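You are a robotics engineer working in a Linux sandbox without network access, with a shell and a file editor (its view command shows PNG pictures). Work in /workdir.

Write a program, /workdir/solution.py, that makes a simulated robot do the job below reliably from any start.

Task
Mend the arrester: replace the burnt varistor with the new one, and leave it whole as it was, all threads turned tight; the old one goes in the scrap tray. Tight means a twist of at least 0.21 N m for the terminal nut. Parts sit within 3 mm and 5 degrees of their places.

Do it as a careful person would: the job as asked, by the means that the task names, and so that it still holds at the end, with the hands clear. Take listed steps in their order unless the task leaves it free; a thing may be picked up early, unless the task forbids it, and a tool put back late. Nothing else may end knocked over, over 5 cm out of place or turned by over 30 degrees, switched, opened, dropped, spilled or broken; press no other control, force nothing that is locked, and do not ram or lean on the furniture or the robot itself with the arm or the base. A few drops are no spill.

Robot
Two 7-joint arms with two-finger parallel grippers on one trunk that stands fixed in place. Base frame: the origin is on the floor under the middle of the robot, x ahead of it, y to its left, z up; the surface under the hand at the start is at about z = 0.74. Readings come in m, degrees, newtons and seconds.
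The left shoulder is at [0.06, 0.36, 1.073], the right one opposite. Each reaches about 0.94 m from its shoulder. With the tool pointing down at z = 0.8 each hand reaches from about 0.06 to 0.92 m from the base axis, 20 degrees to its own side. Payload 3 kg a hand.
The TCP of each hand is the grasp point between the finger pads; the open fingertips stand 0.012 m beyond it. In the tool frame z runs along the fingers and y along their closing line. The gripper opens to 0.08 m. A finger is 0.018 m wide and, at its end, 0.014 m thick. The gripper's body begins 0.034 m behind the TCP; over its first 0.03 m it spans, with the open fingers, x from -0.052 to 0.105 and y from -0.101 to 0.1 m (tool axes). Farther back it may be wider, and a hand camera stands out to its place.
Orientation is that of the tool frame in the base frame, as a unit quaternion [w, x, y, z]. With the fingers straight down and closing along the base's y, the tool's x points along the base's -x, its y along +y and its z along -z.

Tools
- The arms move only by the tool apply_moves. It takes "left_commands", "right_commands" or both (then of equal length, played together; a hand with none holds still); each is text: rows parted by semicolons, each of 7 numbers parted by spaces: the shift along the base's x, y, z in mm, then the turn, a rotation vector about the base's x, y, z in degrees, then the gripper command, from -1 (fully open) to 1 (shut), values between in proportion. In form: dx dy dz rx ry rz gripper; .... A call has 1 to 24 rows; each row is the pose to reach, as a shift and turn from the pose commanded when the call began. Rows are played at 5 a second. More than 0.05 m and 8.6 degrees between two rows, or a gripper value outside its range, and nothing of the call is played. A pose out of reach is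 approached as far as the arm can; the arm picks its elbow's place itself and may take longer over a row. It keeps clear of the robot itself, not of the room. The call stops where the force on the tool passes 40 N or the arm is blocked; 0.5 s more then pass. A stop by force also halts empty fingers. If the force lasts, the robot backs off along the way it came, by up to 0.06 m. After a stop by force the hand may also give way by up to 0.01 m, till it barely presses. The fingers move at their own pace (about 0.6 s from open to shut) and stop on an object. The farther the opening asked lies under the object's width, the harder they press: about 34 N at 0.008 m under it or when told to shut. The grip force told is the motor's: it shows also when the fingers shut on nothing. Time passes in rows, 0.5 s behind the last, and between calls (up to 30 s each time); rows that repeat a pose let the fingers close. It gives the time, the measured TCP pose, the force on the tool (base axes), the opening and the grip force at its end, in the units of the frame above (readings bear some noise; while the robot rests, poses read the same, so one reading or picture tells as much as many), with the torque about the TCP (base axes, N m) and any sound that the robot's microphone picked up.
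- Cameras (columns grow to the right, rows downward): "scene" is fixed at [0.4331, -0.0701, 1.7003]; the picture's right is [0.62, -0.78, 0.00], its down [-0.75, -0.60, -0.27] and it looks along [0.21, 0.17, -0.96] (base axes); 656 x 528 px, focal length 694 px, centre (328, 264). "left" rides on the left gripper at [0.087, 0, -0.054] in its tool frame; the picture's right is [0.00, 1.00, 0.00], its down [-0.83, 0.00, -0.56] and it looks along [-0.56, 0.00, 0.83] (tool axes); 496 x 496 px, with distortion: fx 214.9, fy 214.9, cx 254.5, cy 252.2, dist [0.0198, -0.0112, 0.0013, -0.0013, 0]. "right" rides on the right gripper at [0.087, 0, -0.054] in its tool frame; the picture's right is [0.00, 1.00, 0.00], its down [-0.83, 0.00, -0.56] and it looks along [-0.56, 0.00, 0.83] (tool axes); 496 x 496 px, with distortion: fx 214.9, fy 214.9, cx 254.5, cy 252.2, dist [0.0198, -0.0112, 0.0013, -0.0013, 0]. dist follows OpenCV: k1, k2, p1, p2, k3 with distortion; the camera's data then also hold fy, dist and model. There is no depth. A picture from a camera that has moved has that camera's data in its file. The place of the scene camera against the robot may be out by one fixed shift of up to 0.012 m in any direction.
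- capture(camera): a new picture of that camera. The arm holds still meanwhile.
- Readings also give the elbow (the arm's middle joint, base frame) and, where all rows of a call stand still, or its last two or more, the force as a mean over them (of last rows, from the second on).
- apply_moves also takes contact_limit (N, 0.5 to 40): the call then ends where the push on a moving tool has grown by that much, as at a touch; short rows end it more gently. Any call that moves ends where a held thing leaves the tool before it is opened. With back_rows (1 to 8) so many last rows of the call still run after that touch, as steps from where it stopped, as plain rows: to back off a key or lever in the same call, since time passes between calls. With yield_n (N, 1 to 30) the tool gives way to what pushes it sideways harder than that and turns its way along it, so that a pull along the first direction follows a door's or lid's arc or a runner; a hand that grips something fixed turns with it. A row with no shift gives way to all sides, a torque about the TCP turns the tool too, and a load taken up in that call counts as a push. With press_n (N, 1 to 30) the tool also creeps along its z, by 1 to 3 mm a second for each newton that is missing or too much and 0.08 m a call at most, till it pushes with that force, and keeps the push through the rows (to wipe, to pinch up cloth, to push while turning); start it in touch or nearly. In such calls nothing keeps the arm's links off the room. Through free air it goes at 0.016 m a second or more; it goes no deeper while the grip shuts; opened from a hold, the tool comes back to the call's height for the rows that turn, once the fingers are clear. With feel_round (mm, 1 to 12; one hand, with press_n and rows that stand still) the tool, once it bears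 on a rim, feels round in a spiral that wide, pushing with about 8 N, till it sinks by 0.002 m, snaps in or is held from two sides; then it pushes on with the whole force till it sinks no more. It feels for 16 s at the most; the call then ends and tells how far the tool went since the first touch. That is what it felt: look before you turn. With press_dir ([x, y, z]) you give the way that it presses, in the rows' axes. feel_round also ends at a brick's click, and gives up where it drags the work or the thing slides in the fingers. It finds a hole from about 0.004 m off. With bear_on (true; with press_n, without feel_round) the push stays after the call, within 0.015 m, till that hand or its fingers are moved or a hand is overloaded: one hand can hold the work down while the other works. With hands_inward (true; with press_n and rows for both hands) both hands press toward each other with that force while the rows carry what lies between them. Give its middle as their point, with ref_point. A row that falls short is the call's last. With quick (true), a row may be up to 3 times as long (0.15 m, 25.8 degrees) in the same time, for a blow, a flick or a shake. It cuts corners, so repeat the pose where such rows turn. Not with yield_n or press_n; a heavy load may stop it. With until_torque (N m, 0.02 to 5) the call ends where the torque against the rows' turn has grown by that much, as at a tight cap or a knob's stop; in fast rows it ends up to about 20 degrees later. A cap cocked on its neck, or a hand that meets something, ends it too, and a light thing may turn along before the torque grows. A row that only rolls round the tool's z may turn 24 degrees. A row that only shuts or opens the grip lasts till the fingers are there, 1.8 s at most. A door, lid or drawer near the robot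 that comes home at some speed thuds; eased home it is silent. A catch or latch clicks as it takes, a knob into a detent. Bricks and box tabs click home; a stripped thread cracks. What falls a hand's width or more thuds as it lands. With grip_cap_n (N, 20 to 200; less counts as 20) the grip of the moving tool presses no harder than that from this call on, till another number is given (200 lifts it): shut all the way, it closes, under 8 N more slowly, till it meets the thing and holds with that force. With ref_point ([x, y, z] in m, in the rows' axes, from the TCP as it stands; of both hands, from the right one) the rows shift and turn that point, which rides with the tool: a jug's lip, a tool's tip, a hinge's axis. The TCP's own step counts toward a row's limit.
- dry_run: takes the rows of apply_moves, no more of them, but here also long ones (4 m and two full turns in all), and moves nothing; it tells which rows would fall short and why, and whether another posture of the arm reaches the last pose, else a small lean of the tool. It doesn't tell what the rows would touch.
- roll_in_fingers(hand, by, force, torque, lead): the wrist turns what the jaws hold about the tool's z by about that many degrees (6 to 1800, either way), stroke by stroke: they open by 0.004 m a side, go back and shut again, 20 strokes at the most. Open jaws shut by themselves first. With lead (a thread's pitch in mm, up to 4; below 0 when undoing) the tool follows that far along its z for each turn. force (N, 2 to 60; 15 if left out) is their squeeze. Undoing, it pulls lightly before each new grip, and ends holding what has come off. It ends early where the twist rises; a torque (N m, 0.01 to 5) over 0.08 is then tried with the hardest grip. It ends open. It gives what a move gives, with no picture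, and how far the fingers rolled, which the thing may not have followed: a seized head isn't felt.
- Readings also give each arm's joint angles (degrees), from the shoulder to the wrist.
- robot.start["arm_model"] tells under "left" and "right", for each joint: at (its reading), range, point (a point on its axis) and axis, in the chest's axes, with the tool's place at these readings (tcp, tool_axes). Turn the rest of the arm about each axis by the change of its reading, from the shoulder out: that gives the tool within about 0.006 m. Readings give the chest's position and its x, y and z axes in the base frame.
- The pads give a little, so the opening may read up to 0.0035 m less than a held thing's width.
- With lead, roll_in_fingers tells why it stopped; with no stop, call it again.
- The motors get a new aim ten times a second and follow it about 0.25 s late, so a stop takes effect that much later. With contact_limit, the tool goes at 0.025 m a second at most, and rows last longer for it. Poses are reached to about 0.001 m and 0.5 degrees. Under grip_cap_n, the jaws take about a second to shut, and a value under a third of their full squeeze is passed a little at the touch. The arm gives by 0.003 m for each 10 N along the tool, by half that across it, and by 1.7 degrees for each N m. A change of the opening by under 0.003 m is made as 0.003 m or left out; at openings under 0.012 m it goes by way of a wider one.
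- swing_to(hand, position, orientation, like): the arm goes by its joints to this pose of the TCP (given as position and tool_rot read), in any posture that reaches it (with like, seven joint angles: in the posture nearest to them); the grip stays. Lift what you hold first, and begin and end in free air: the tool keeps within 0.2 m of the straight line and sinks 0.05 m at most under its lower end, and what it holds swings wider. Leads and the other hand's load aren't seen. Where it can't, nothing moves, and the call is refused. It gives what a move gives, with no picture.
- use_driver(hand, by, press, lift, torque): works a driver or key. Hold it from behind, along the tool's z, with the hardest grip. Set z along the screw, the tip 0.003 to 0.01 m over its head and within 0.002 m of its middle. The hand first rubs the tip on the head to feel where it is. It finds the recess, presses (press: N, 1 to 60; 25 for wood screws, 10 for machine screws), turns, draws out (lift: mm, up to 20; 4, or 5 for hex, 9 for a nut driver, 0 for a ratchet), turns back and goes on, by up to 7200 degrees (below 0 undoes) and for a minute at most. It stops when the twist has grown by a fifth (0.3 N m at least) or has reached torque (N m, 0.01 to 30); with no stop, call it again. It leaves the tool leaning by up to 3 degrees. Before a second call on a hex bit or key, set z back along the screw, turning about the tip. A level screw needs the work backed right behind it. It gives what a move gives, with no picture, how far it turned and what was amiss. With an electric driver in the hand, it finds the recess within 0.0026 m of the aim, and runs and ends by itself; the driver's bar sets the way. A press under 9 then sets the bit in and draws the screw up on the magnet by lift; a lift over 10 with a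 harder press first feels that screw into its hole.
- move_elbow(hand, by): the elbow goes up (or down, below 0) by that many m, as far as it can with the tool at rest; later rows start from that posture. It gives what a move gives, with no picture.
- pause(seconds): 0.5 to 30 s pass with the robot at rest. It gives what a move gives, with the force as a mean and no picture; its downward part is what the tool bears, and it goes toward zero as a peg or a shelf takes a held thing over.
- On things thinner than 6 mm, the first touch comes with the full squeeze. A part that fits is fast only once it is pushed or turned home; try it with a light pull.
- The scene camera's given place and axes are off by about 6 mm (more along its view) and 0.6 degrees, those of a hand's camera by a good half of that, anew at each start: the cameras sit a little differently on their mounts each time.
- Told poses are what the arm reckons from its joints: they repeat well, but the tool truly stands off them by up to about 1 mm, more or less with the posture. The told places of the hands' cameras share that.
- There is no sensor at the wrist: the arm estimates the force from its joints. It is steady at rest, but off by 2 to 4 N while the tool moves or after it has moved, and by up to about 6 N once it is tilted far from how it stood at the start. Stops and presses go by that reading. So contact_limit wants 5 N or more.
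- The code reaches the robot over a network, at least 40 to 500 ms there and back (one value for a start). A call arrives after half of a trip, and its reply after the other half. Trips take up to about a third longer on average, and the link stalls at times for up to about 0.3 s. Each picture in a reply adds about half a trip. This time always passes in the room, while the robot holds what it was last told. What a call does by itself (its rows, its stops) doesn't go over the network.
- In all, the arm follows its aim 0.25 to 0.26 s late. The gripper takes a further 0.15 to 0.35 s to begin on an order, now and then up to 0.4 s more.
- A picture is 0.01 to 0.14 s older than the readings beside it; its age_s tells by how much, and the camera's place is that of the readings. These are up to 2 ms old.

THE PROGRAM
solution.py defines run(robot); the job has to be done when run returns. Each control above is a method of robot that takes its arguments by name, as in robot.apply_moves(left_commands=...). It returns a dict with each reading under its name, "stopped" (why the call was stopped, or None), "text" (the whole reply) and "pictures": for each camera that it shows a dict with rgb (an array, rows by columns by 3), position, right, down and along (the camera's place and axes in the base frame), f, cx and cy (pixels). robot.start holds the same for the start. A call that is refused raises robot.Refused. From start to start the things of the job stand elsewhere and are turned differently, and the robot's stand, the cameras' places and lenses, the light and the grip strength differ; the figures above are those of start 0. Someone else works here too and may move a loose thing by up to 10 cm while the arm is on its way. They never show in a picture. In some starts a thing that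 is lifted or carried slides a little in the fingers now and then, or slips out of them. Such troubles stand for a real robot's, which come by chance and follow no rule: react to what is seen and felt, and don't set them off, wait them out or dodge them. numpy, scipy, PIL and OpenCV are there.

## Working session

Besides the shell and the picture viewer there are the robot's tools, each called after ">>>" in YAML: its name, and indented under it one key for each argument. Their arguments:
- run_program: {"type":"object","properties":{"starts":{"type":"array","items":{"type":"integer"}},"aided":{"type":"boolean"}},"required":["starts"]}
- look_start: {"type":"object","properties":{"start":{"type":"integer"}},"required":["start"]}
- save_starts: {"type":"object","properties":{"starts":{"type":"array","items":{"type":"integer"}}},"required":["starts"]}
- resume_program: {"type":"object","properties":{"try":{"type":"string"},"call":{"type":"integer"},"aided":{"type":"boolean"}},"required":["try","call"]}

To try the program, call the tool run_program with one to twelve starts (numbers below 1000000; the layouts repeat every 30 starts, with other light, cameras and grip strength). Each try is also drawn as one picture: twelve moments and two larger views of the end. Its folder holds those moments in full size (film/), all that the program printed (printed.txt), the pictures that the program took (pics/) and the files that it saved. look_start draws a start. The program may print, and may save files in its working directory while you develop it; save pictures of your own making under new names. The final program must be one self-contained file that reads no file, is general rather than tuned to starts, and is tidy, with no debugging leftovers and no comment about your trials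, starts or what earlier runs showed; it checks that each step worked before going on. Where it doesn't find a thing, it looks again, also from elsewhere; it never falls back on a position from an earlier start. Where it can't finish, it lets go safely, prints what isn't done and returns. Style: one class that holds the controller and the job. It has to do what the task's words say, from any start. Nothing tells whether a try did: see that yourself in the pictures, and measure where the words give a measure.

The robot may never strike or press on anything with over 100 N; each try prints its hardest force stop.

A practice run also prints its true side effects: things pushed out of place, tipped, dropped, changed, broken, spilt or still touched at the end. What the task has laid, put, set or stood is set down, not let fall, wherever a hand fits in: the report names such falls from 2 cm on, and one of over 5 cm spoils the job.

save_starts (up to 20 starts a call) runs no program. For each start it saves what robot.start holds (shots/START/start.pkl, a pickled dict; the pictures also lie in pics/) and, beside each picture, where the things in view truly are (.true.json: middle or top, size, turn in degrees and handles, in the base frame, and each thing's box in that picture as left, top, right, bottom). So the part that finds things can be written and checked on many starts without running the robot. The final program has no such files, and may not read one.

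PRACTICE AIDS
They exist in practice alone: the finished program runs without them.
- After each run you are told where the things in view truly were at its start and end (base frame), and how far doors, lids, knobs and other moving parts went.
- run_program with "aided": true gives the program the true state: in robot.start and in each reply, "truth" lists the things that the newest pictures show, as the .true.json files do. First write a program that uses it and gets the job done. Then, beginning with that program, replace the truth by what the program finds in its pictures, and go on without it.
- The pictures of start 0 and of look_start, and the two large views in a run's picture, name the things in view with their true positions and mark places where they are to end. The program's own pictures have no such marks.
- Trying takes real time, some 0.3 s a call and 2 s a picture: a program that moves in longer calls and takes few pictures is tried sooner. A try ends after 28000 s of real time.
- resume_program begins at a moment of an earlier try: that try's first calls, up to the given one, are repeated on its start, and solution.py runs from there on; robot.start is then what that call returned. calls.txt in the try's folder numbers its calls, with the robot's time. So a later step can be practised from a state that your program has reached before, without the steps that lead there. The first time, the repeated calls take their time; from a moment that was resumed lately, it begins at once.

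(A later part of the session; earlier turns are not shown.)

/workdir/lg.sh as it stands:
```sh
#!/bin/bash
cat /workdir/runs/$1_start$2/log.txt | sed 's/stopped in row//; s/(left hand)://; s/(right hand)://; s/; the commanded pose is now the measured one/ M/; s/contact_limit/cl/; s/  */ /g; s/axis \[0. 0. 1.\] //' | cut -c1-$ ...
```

```bash
cd /workdir && ./lg.sh 020 15 175 | grep -v "play {.cl" | grep -E -A7 'DROP' | head -40; ./lg.sh 020 15 175 | tail -22
```

```text
[114 192s] DROP burnt varistor [606. -68. 820. -30. -38. 0.]
Trying again: the burnt varistor slipped out of the fingers.
[125 207s] sighting#14 burnt varistor [ 0.66 -0.1 ] 0.58 err [13.8 -3.4 -8. ] tilt 90 yaw -100
[125 207s] == carry new varistor table -> arrester
[126 208s] grip [554. 109. 756. 0. 0. 0.] then 0 room 28.0
[129 212s] measure#15 new varistor True [556.3 109.5 751. ] 0/0 score 0.82 err [-0.7 0.5 0. ] tilt 0 yaw 43
[133 217s] measure#16 new varistor True [555.5 109.6 751. ] 0/0 score 0.74 err [-1.5 0.6 0. ] tilt 0 yaw 43
[135 220s] grasp left new varistor [555.6 109.6 756. -0.1 -0.1 -0.1] gap 0.03 N 33.2
--
[174 276s] DROP housing [732. 170. 855. -0. -26. 0.]
Trying again: the housing slipped out of the fingers.
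[185 289s] sighting#25 housing [0.76 0.17] 0.67 err [-13.7 2.3 -41. ] tilt 0 yaw -110
[197 302s] examine#29 left housing [761.3 173.3 791.5] [('5/171', 0.27, -233), ('87/3', 0.15, -382)] err [-13.7 2.3 0.5] tilt 0 yaw -110
Trying again: the housing was not where it seemed to be.
[203 317s] sighting#32 housing [0.74 0.17] 0.57 err [-34.7 -0.7 -41. ] tilt 0 yaw -110
[215 331s] examine#36 left housing [740.3 170.3 791.5] [('4/175', 0.19, -335), ('95/161', 0.16, -363)] err [-34.7 -0.7 0.5] tilt 0 yaw -110
Trying again: the housing was not where it seemed to be.
[352 575s] sighting#81 housing [ 0.78 -0.11] 0.46 err [ 8.5 -284.5 -41. ] tilt 0 yaw -110
[366 602s] examine#85 right housing [ 783.5 -113.5 791.5] [('0/0', 0.1, -455), ('90/176', 0.14, -494)] err [ 8.5 -284.5 0.5] tilt 0 yaw -110
Trying again: the housing was not where it seemed to be.
[374 625s] sighting#88 housing [0.49 0.4 ] 0.46 err [-287.3 228.8 -41. ] tilt 0 yaw -110
[388 642s] examine#92 left housing [487.7 399.8 791.5] [('83/97', 0.06, -373), ('87/-20', 0.06, -380)] err [-287.3 228.8 0.5] tilt 0 yaw -110
Trying again: the housing was not where it seemed to be.
[394 658s] sighting#95 housing [0.74 0.18] 0.46 err [-37. 10.1 -41. ] tilt 0 yaw -110
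[406 672s] examine#99 left housing [738. 181.1 791.5] [('93/99', 0.13, -398), ('85/-66', 0.11, -407)] err [-37. 10.1 0.5] tilt 0 yaw -110
Trying again: the housing was not where it seemed to be.
[412 688s] sighting#102 housing [0.73 0.17] 0.45 err [-40.8 -1.5 -41. ] tilt 0 yaw -110
[424 701s] examine#106 left housing [734.2 169.5 791.5] [('11/-160', 0.18, -361), ('93/-157', 0.13, -408)] err [-40.8 -1.5 0.5] tilt 0 yaw -110
Trying again: the housing was not where it seemed to be.
[430 716s] sighting#109 housing [ 0.79 -0.1 ] 0.42 err [ 10.3 -269.4 -41. ] tilt 0 yaw -110
[445 742s] examine#113 right housing [785.3 -98.4 791.5] [('180/0', 0.04, -49), ('0/0', 0.09, -79)] err [ 10.3 -269.4 0.5] tilt 0 yaw -110
Trying again: the housing was not where it seemed to be.
[453 760s] sighting#116 housing [ 0.79 -0.1 ] 0.42 err [ 11.1 -268.7 -41. ] tilt 0 yaw -110
[468 786s] examine#120 right housing [786.1 -97.7 791.5] [('180/0', 0.07, -47), ('0/0', 0.06, -88)] err [ 11.1 -268.7 0.5] tilt 0 yaw -110
Trying again: the housing was not where it seemed to be.
[476 804s] sighting#123 housing [0.79 0.19] 0.42 err [ 14.3 22.3 -41. ] tilt 0 yaw -110
[488 817s] examine#127 left housing [789.3 193.3 791.5] [('95/75', 0.13, -408), ('3/-125', 0.13, -419)] err [14.3 22.3 0.5] tilt 0 yaw -110
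Trying again: the housing was not where it seemed to be.
Giving up: the housing does not get to the arrester. Not done: close the arrester, tighten the nut.
```

View /workdir/runs/020_start15/film.png

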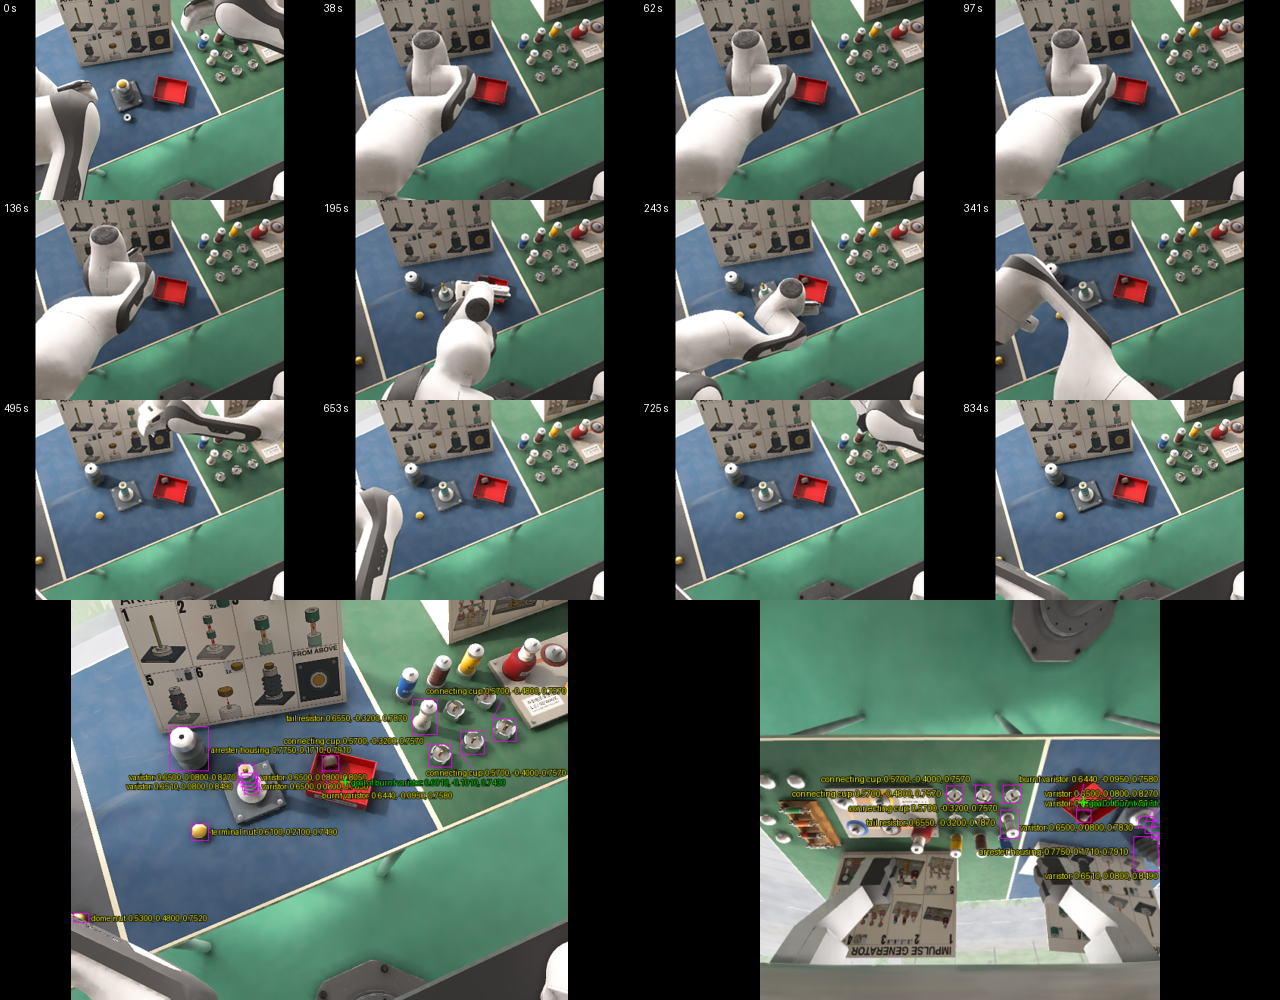

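```bash
cd /workdir && wc -l core.py dev.py && sed -n 1,420p core.py
```

```text
 1100 core.py
  109 dev.py
 1209 total
"""Mends the surge arrester.

The nut, the housing and the varistors over the burnt one are parked on the mat, the burnt one goes
into the scrap tray, and the arrester is built up again with the new varistor. All places come from
the hand cameras: colours give the rough place, a fit of each part's outline the exact one.

A pose is [x, y, z, yaw, tilt, roll] in m and degrees; with all angles zero the fingers point down.
A LookupError means that a step has to be tried again, a RuntimeError that the job has to be given up.
"""
from types import SimpleNamespace

import cv2
import numpy as np
from scipy.ndimage import distance_transform_edt, map_coordinates
from scipy.optimize import least_squares
from scipy.spatial.distance import cdist
from scipy.spatial.transform import Rotation

TABLE, PLATE_TOP, TRAY_FLOOR, TRAY_RIM, ROD_TOP, ROOM_TOP = 0.74, 0.751, 0.743, 0.775, 0.8762, 1.02
HOUSING_SEAT, STACK_FOOT, NUT_SEAT = 0.764, 0.772, 0.867
LOWEST_GRIP = ROD_TOP - 0.0327
PITCH, TIGHT = 0.0015, 0.21
WRIST_RANGE, TILT_RANGE = np.array([-185.0, 95.0]), (-35.0, 55.0)

UP, LEVEL, DOWN = np.array([0.0, 0.0, 1.0]), np.eye(3), np.diag([-1.0, 1.0, -1.0])
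RING = np.stack([np.cos(np.arange(48) * np.pi / 24), np.sin(np.arange(48) * np.pi / 24)], 1)
CORNERS = np.array([[1.0, 1.0], [-1.0, 1.0], [-1.0, -1.0], [1.0, -1.0]])
CELL = 0.0025
CELLS = np.dstack(np.meshgrid(np.arange(0.15, 1.05, CELL), np.arange(-0.5, 0.6, CELL), indexing='ij'))
MAT_HUE = np.array([-0.26, 0.25])


def turned(vector):
    return Rotation.from_rotvec(vector).as_matrix()


def ring(z, radius, at=(0.0, 0.0)):
    return np.c_[RING * radius + at, np.full(len(RING), z)]


def body(points, rims=()):
    """A convex piece of a model; rims are (points, side) of edges on its upper (1) or lower (-1) face."""
    return SimpleNamespace(points=points, rims=rims, low=points[:, 2].min(), high=points[:, 2].max())


def lathed(profile, rims=()):
    """A convex round piece from its (z, radius) profile and the (z, radius, side) of its rims."""
    return body(np.vstack([ring(z, r) for z, r in profile]), [(ring(z, r), side) for z, r, side in rims])


def project(view, points):
    local = (np.asarray(points) - view.position) @ view.axes
    depth = np.maximum(local[..., 2], 1e-3)
    x, y = np.clip(local[..., 0] / depth, -1.9, 1.9), np.clip(local[..., 1] / depth, -1.9, 1.9)
    k1, k2, p1, p2, k3 = view.dist
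    r = np.minimum(x * x + y * y, 3.0)
    gain = 1 + r * (k1 + r * (k2 + r * k3))
    return np.stack([x * gain + 2 * p1 * x * y + p2 * (r + 2 * x * x),
                     y * gain + p1 * (r + 2 * y * y) + 2 * p2 * x * y], -1) * view.focal + view.centre


def corrected(view, change):
    """The view with its camera shifted and turned by six numbers in its own axes."""
    moved = SimpleNamespace(**vars(view))
    moved.position = view.position + view.axes @ change[:3]
    moved.axes = view.axes @ turned(change[3:])
    return moved


def fill(mask, pixels, grow=0):
    hull = np.round(cv2.convexHull(np.float32(pixels)) * 16).astype(np.int32)
    cv2.fillConvexPoly(mask, hull, 1, cv2.LINE_8, 4)
    if grow:
        cv2.polylines(mask, [hull], True, 1, 2 * grow, cv2.LINE_8, 4)
    return mask


def sampled(image, pixels):
    return map_coordinates(image, [pixels[..., 1], pixels[..., 0]], order=1, mode='nearest')


def outline(view, model, origin, axes):
    """Points (model frame) along the visible edges of a model, with their normals in the picture."""
    eye = (view.position - origin) @ axes
    covered = view.hand_mask.copy()
    points, normals = [np.zeros((0, 3))], [np.zeros((0, 2))]
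    for piece in sorted(model, key=lambda b: max(b.low - eye[2], eye[2] - b.high)):
        pixels = project(view, piece.points @ axes.T + origin)
        hull = cv2.convexHull(np.float32(pixels), returnPoints=False)[:, 0]
        loops = [piece.points[hull]] + [rim for rim, side in piece.rims if (eye[2] - rim[0, 2]) * side > 0.01]
        for loop in loops:
            loop = np.vstack([loop, loop[:1]])
            steps = np.diff(project(view, loop @ axes.T + origin), axis=0)
            lengths = np.linalg.norm(steps, axis=1) + 1e-9
            ends = np.r_[0, np.cumsum(lengths)]
            along = np.linspace(0, ends[-1], int(np.clip(ends[-1] / 2.5, 12, 160)), endpoint=False)
            k = np.minimum(np.searchsorted(ends, along, 'right') - 1, len(steps) - 1)
            spots = loop[k] + (loop[k + 1] - loop[k]) * ((along - ends[k]) / lengths[k])[:, None]
            at = project(view, spots @ axes.T + origin)
            seen = (at > 3).all(1) & (at < np.array(covered.shape[::-1]) - 4).all(1)
            seen &= sampled(covered, at) == 0
            points.append(spots[seen])
            normals.append((steps[k][:, ::-1] * [1, -1] / lengths[k, None])[seen])
        fill(covered, pixels, 1)
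    return np.vstack(points), np.vstack(normals)


def edges_near(view, pixels, normals, reach):
    """For each point the offset of the clearest edge along its normal, and that edge's strength."""
    offsets = np.arange(-reach - 1.5, reach + 1.6, 0.5)
    lines = pixels[:, None, None] + normals[:, None, None] * offsets[None, :, None, None] \
        + (normals[:, ::-1] * [1, -1])[:, None, None] * np.array([-1.0, 0.0, 1.0])[None, None, :, None]
    colour = np.stack([sampled(view.rgb[..., c], lines).mean(2) for c in range(3)], -1)
    slope = np.linalg.norm(colour[:, 4:] - colour[:, :-4], axis=2)
    slope /= np.sqrt(colour[:, 2:-2].mean(2) + 0.05)
    before, here, after = slope[:, :-2], slope[:, 1:-1], slope[:, 2:]
    offsets = offsets[3:-3]
    merit = np.sqrt(here) * ((here >= before) & (here > after)) * np.exp(-0.5 * (offsets / reach) ** 2)
    k, rows = merit.argmax(1), np.arange(len(pixels))
    a, b, c = before[rows, k], here[rows, k], after[rows, k]
    return offsets[k] + 0.25 * (a - c) / np.minimum(a - 2 * b + c, -1e-6), b * (merit[rows, k] > 0)


def align(setting, spread, reaches=(5, 4, 3, 2, 2)):
    """Fits models to the edges in pictures.

    setting(numbers) lists (view, model, origin, axes); spread says how far each number may stray
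    from zero. Returns the numbers and, for each point of the outline, whether it lies on an edge.
    """
    spread = np.asarray(spread, float)
    free = np.flatnonzero(spread)
    numbers = np.zeros(len(spread))
    for reach in reaches:
        found = []
        for view, model, origin, axes in setting(numbers):
            points, normals = outline(view, model, origin, axes)
            pixels = project(view, points @ axes.T + origin)
            offset, strength = edges_near(view, pixels, normals, reach)
            found.append((points, normals, (pixels * normals).sum(1) + np.clip(offset, -reach, reach), strength))
        strength = np.concatenate([f[3] for f in found])
        if len(strength) < 10:
            return numbers, np.zeros(1, bool)

        def misfit(trial):
            return np.concatenate([(project(view, points @ axes.T + origin) * normals).sum(1) - target
                                   for (view, _, origin, axes), (points, normals, target, _)
                                   in zip(setting(trial), found)])

        error, slopes = misfit(numbers), []
        for i in free:
            slopes.append((misfit(numbers + np.eye(len(spread))[i] * 1e-5) - error) / 1e-5)
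        slopes, step = np.stack(slopes, 1), np.zeros(len(free))
        clear = np.clip((strength - 0.04) / 0.1, 0, 1)
        for width in np.geomspace(reach, 0.3 * reach, 5):
            weight = clear / (1 + ((error + slopes @ step) / width) ** 2) ** 2
            step = np.linalg.solve(slopes.T * weight @ slopes + np.diag(spread[free] ** -2.0),
                                   -slopes.T * weight @ error - numbers[free] / spread[free] ** 2)
        numbers[free] += step
    return numbers, (np.abs(error + slopes @ step) < 0.9) & (strength > 0.07)


def hand_mask(view, position, axes, gap):
    """Where the hand's own fingers and body stand in its camera's picture."""
    mask = np.zeros(view.rgb.shape[:2], np.uint8)
    pad = [(0, .012), (.012, .012), (0, -.006), (.016, -.004)]
    shank = [(0, -.006), (.016, -.002), (.029, -.019), (.029, -.036), (.004, -.036)]
    for shape, half in (pad, .009), (shank, .011):
        for side in -1, 1:
            corners = [(x, side * (gap / 2 + y), z) for y, z in shape for x in (-half, half)]
            fill(mask, project(view, np.array(corners) @ axes.T + position), 3)
    mask[int(project(view, axes @ [.02, 0, -.034] + position)[1]) - 8:] = 1
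    return mask


def colour_keys(rgb):
    """Sorts the pixels by hue, with the mat as the reference for the colour cast."""
    level = np.log(cv2.GaussianBlur(rgb, (0, 0), 1.0) + 0.02)
    hue = level[..., ::2] - level[..., 1:2]
    mat = np.linalg.norm(hue - MAT_HUE, axis=2) < 0.15
    if mat.mean() > 0.03:
        hue += MAT_HUE - np.median(hue[mat], axis=0)
    red, blue = hue[..., 0], hue[..., 1]
    keys = {'mat': (blue > 0.13) & (blue - red > 0.3) & (blue + red > -0.2), 'red': (red > 0.5) & (blue > -0.35),
            'green': (red < -0.15) & (blue + red < -0.2), 'gold': (blue < -0.25) & (red > -0.1) & (red < 0.5)}
    keys['grey'] = ~np.any(list(keys.values()), axis=0)
    return keys


def from_above(views, colours, z, masked=()):
    """Per cell of the level z: the share of the views that show one of these colours, and how many see it."""
    cells = np.dstack([CELLS, np.full(CELLS.shape[:2], z)])
    shown, seen = np.zeros((2, *CELLS.shape[:2]), np.float32)
    for view in views:
        hidden = view.hand_mask.copy()
        for points in masked:
            fill(hidden, project(view, points), 2)
        pixels = np.float32(project(view, cells))
        clear = cv2.remap(1 - hidden, pixels, None, cv2.INTER_NEAREST)
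        key = np.float32(np.any([view.keys[colour] for colour in colours], axis=0))
        shown += cv2.remap(key, pixels, None, cv2.INTER_LINEAR) * clear
        seen += clear
    return shown / np.maximum(seen, 1), seen


def around(plan, inner, outer):
    """The mean of a plan over a ring about each cell; unseen cells count little, and as zero."""
    share, seen = plan
    steps = np.arange(-int(outer / CELL), int(outer / CELL) + 1) * CELL
    distance = np.hypot(*np.meshgrid(steps, steps))
    kernel, weight = np.float32((distance >= inner) & (distance <= outer)), np.float32(np.maximum(seen, 0.2))
    return cv2.filter2D(share * weight, -1, kernel) / cv2.filter2D(weight, -1, kernel)


def peak(score):
    """The middle of a plan's highest spot, and its height."""
    best = np.unravel_index(score.argmax(), score.shape)
    top = (score > score[best] - 0.08) & (np.linalg.norm(CELLS - CELLS[best], axis=2) < 0.02)
    return CELLS[top].mean(0), float(score[best])


def tool_axes(pose):
    return Rotation.from_euler('ZYX', pose[3:], degrees=True).as_matrix() @ DOWN


def upright(xy, z, yaw):
    return np.array([xy[0], xy[1], z, yaw, 0.0, 0.0])


def heading(vector):
    return np.degrees(np.arctan2(vector[1], vector[0]))


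def rectangle(centre, yaw, half):
    return SimpleNamespace(centre=np.array(centre), axes=turned(UP * np.radians(yaw)), half=np.array(half))


def outside(shape, points):
    """How far points lie outside a level rectangle; negative within it."""
    return (np.abs((points[..., :2] - shape.centre) @ shape.axes[:2, :2]) - shape.half).max(-1)


def hand_points(gap):
    """Points on the fingers, the gripper's body, its camera and its flange (tool frame)."""
    slabs = [(-.009, .009, gap / 2, gap / 2 + .015, .012), (-.011, .011, gap / 2 + .012, gap / 2 + .029, -.012),
             (-.028, .028, .012, .101, -.034), (-.052, .094, 0, .024, -.045), (-.052, .105, 0, .024, -.06),
             (-.028, .028, .03, .101, -.09)]
    points = [(x, side * y, z) for x0, x1, y0, y1, z in slabs for side in (-1, 1)
              for x in np.linspace(x0, x1, 2 + int((x1 - x0) / .014))
              for y in np.linspace(y0, y1, 2 + int((y1 - y0) / .014))]
    return np.vstack([points] + [ring(z, .05)[::3] for z in (-.1, -.14, -.18, -.22, -.26)])


def shifted(model, z):
    return [body(piece.points + UP * z, [(rim + UP * z, side) for rim, side in piece.rims]) for piece in model]


def new_part(name, seat):
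    """A part's shape, colours and grip, and where it is.

    seat is the height of its foot on the arrester, hold that of the grip over its foot, and tilt the
    hand's tilt for setting it down. While it is held, foot and axes are given in the tool's frame.
    """
    if name == 'nut':
        model = [lathed([(0, .011), (.0033, .011)], [(0, .011, -1), (0, .0055, -1)]),
                 lathed([(.0033, .0156), (.0151, .0156), (.0163, .0125), (.018, .005)], [(.0033, .0156, -1)])]
        kind = dict(radius=.0156, height=.018, width=.031, hold=.0138, colours=['gold'], mark='gold')
    elif name == 'housing':
        model = [lathed([(0, .0215), (.0075, .0215)])]
        model += [lathed([(z, .033), (z + .001, .033), (z + .014, .0215)]) for z in .0075 + .019 * np.arange(4)]
        model += [lathed([(.08, .0235), (.1015, .0235), (.103, .022)], [(.103, .0051, 1)])]
        kind = dict(radius=.033, height=.103, width=.047, hold=.094, colours=['grey'], mark='grey')
    else:
        rims = [(z, radius, side) for z, side in ((0, -1), (.022, 1)) for radius in (.015, .0055)]
        model = [lathed([(0, .015), (.022, .015)], rims)]
        mark = 'grey' if name == 'burnt varistor' else 'green'
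        kind = dict(radius=.015, height=.022, width=.03, hold=.016, colours=['grey', mark], mark=mark)
    return SimpleNamespace(name=name, seat=seat, model=model, points=np.vstack([piece.points for piece in model]),
                           reversible='varistor' in name, place='lost', foot=np.zeros(3), axes=LEVEL, tilt=0.0,
                           wrong_spots=[], **kind)


def plate_model():
    bolts = [(ring(PLATE_TOP + .001, .0056, at), 1) for at in CORNERS * .044]
    return [body(np.vstack([np.c_[CORNERS * .055, np.full(4, z)] for z in (TABLE, PLATE_TOP)]), bolts)]


def middle(part):
    return part.foot + part.axes[:, 2] * part.height / 2


def surface(part):
    return part.points @ part.axes.T + part.foot


def attitudes(part):
    """The ways in which a part can rest on level ground: upright, on its side and upside down."""
    headings = np.radians(np.arange(0, 180 if part.reversible else 360, 20))
    lying = [turned(UP * angle) @ turned([0, np.pi / 2, 0]) for angle in headings]
    return [LEVEL] + lying + ([] if part.reversible else [DOWN])


def footing(part, axes, xy, ground):
    """Where the foot of a part is when the part rests on the ground with its middle over xy."""
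    return np.r_[xy - axes[:2, 2] * part.height / 2, ground - (part.points @ axes[2]).min()]


def colour_fit(view, part, foot, axes):
    """How well the colours inside the outline of a part at this pose are the part's own, 0 to 1."""
    inside = np.zeros_like(view.hand_mask)
    for piece in part.model:
        fill(inside, project(view, piece.points @ axes.T + foot))
    inside = inside > view.hand_mask
    if inside.sum() < 30:
        return 0.0
    own = np.any([view.keys[colour][inside] for colour in part.colours], axis=0).mean()
    return min(own / 0.6, view.keys[part.mark][inside].mean() / 0.08, 1.0)


def match(views, part, foot, axes, spread, reaches=(5, 4, 3, 2, 2), surroundings=()):
    """Fits a part's outline near a pose.

    spread says how far it may shift and turn and, with six more numbers, how far the camera may.
    The score is the share of the outline that is borne out, the merit also counts its length.
    """
    def placed(numbers):
        turn, half = turned(numbers[3:6]), axes[:, 2] * part.height / 2
        return foot + numbers[:3] + half - turn @ half, turn @ axes

    def setting(numbers):
        return [(corrected(view, numbers[6:]), [*part.model, *surroundings], *placed(numbers)) for view in views]

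    numbers, hits = align(setting, np.r_[spread, np.zeros(12 - len(spread))], reaches)
    score = hits.mean() * np.mean([colour_fit(view, part, *pose) for view, _, *pose in setting(numbers)])
    foot, axes = placed(numbers)
    return SimpleNamespace(score=score, merit=(score - 0.45) * len(hits), foot=foot, axes=axes, camera=numbers[6:])


def grip_pose(part, yaw, tilt, turn):
    """Where the hand takes a loose part, so that the fingers clear the ground before and after turning it."""
    point, spin = part.foot + part.axes[:, 2] * part.hold, turned(UP * np.radians(yaw))
    later_up = spin @ turned([0, -np.radians(turn), 0]) @ UP
    for up, angle in [(UP, tilt), (later_up, tilt + turn)] * 3:
        point = point + up * max((0.019 if angle else 0.0138) + (surface(part) @ up).min() - point @ up, 0)
    return np.r_[point, yaw, tilt, 0.0]


class Mender:
    def __init__(self, robot):
        self.robot, self.state = robot, robot.start
        self.arms = [self.new_arm('left', 1), self.new_arm('right', -1)]
        self.main = self.arms[0]
        self.nut, self.housing = new_part('nut', NUT_SEAT), new_part('housing', HOUSING_SEAT)
        self.spare = new_part('new varistor', None)
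        self.parts = [self.nut, self.housing, self.spare]
        self.axis = self.plate = self.tray = None
        self.room = np.full(CELLS.shape[:2], -1.0)
        self.blocked_spots = []
        self.undone = ['open the arrester', 'scrap the burnt varistor', 'fit the new varistor',
                       'close the arrester', 'tighten the nut']

    def new_arm(self, side, sign):
        arm = SimpleNamespace(side=side, sign=sign, shoulder=np.array([0.06, 0.36 * sign, 1.073]),
                              grip=-1.0, held=None, calibrated=False)
        arm.aim = self.measured(arm, 0.0)
        picture, axes = self.state['pictures'][side], tool_axes(arm.aim)
        told = Rotation.from_matrix(np.transpose([picture['right'], picture['down'], picture['along']]))
        arm.mount = SimpleNamespace(position=(picture['position'] - arm.aim[:3]) @ axes,
                                    axes=axes.T @ told.as_matrix())
        return arm

    # Moving

    def measured(self, arm, near_yaw):
        w, x, y, z = self.state[arm.side + '_tool_rot']
        angles = (Rotation.from_quat([x, y, z, w]) * Rotation.from_matrix(DOWN)).as_euler('ZYX', degrees=True)
        angles[0] += 360 * round((near_yaw - angles[0]) / 360)
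        return np.r_[self.state[arm.side + '_position'], angles]

    def height(self, arm):
        return self.state[arm.side + '_position'][2]

    def gap(self, arm):
        return self.state[arm.side + '_finger_gap']

    def commands(self, arm, rows):
        return {arm.side + '_commands': ';'.join(' '.join(f'{n:.2f}' for n in [*row, arm.grip]) for row in rows)}

    def rows_to(self, arm, poses):
        turns = Rotation.from_matrix([tool_axes(pose) @ tool_axes(arm.aim).T for pose in poses])
        return np.c_[(poses[:, :3] - arm.aim[:3]) * 1000, turns.as_rotvec(degrees=True)]

    def play(self, arm, rows, goal, **options):
        """Plays rows that lead to a pose and keeps track of the commanded pose; False if they were stopped."""
        self.state = self.robot.apply_moves(**self.commands(arm, rows), **options)
        stopped = self.state['stopped'] or ''
        reached, way = self.measured(arm, (arm.aim[3] + goal[3]) / 2), goal - arm.aim
        if "row's line" in stopped and way.any():
            weighted = way * np.repeat([1.0, 1e-6], 3)
            arm.aim = arm.aim + way * ((reached - arm.aim) @ weighted) / (way @ weighted)
        else:
            arm.aim = reached if stopped or 'press_n' in options else goal
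        part = arm.held
        if part and ('left the tool' in stopped or self.gap(arm) < part.width - 0.006):
            self.let_go(arm, 'lost')
            raise LookupError(f'the {part.name} slipped out of the fingers')
        return not stopped

    def move(self, arm, goal, step=0.035, **options):
        """Goes straight to a pose; False if the hand was stopped on the way."""
        way = goal - arm.aim
        count = int(max(np.linalg.norm(way[:3]) / step, np.abs(way[3:]).sum() / 7.5)) + 1
        poses = np.linspace(arm.aim, goal, count + 1)[1:]
        return all(self.play(arm, self.rows_to(arm, leg), leg[-1], **options)
                   for leg in np.array_split(poses, (count + 21) // 22))

    def glide(self, arm, goal, step=0.035):
        """A move through free air, which has to arrive."""
        if np.abs((goal - arm.aim) * np.repeat([1000, 1], 3)).max() < 0.4:
            return
        arrived = self.move(arm, goal, step)
```

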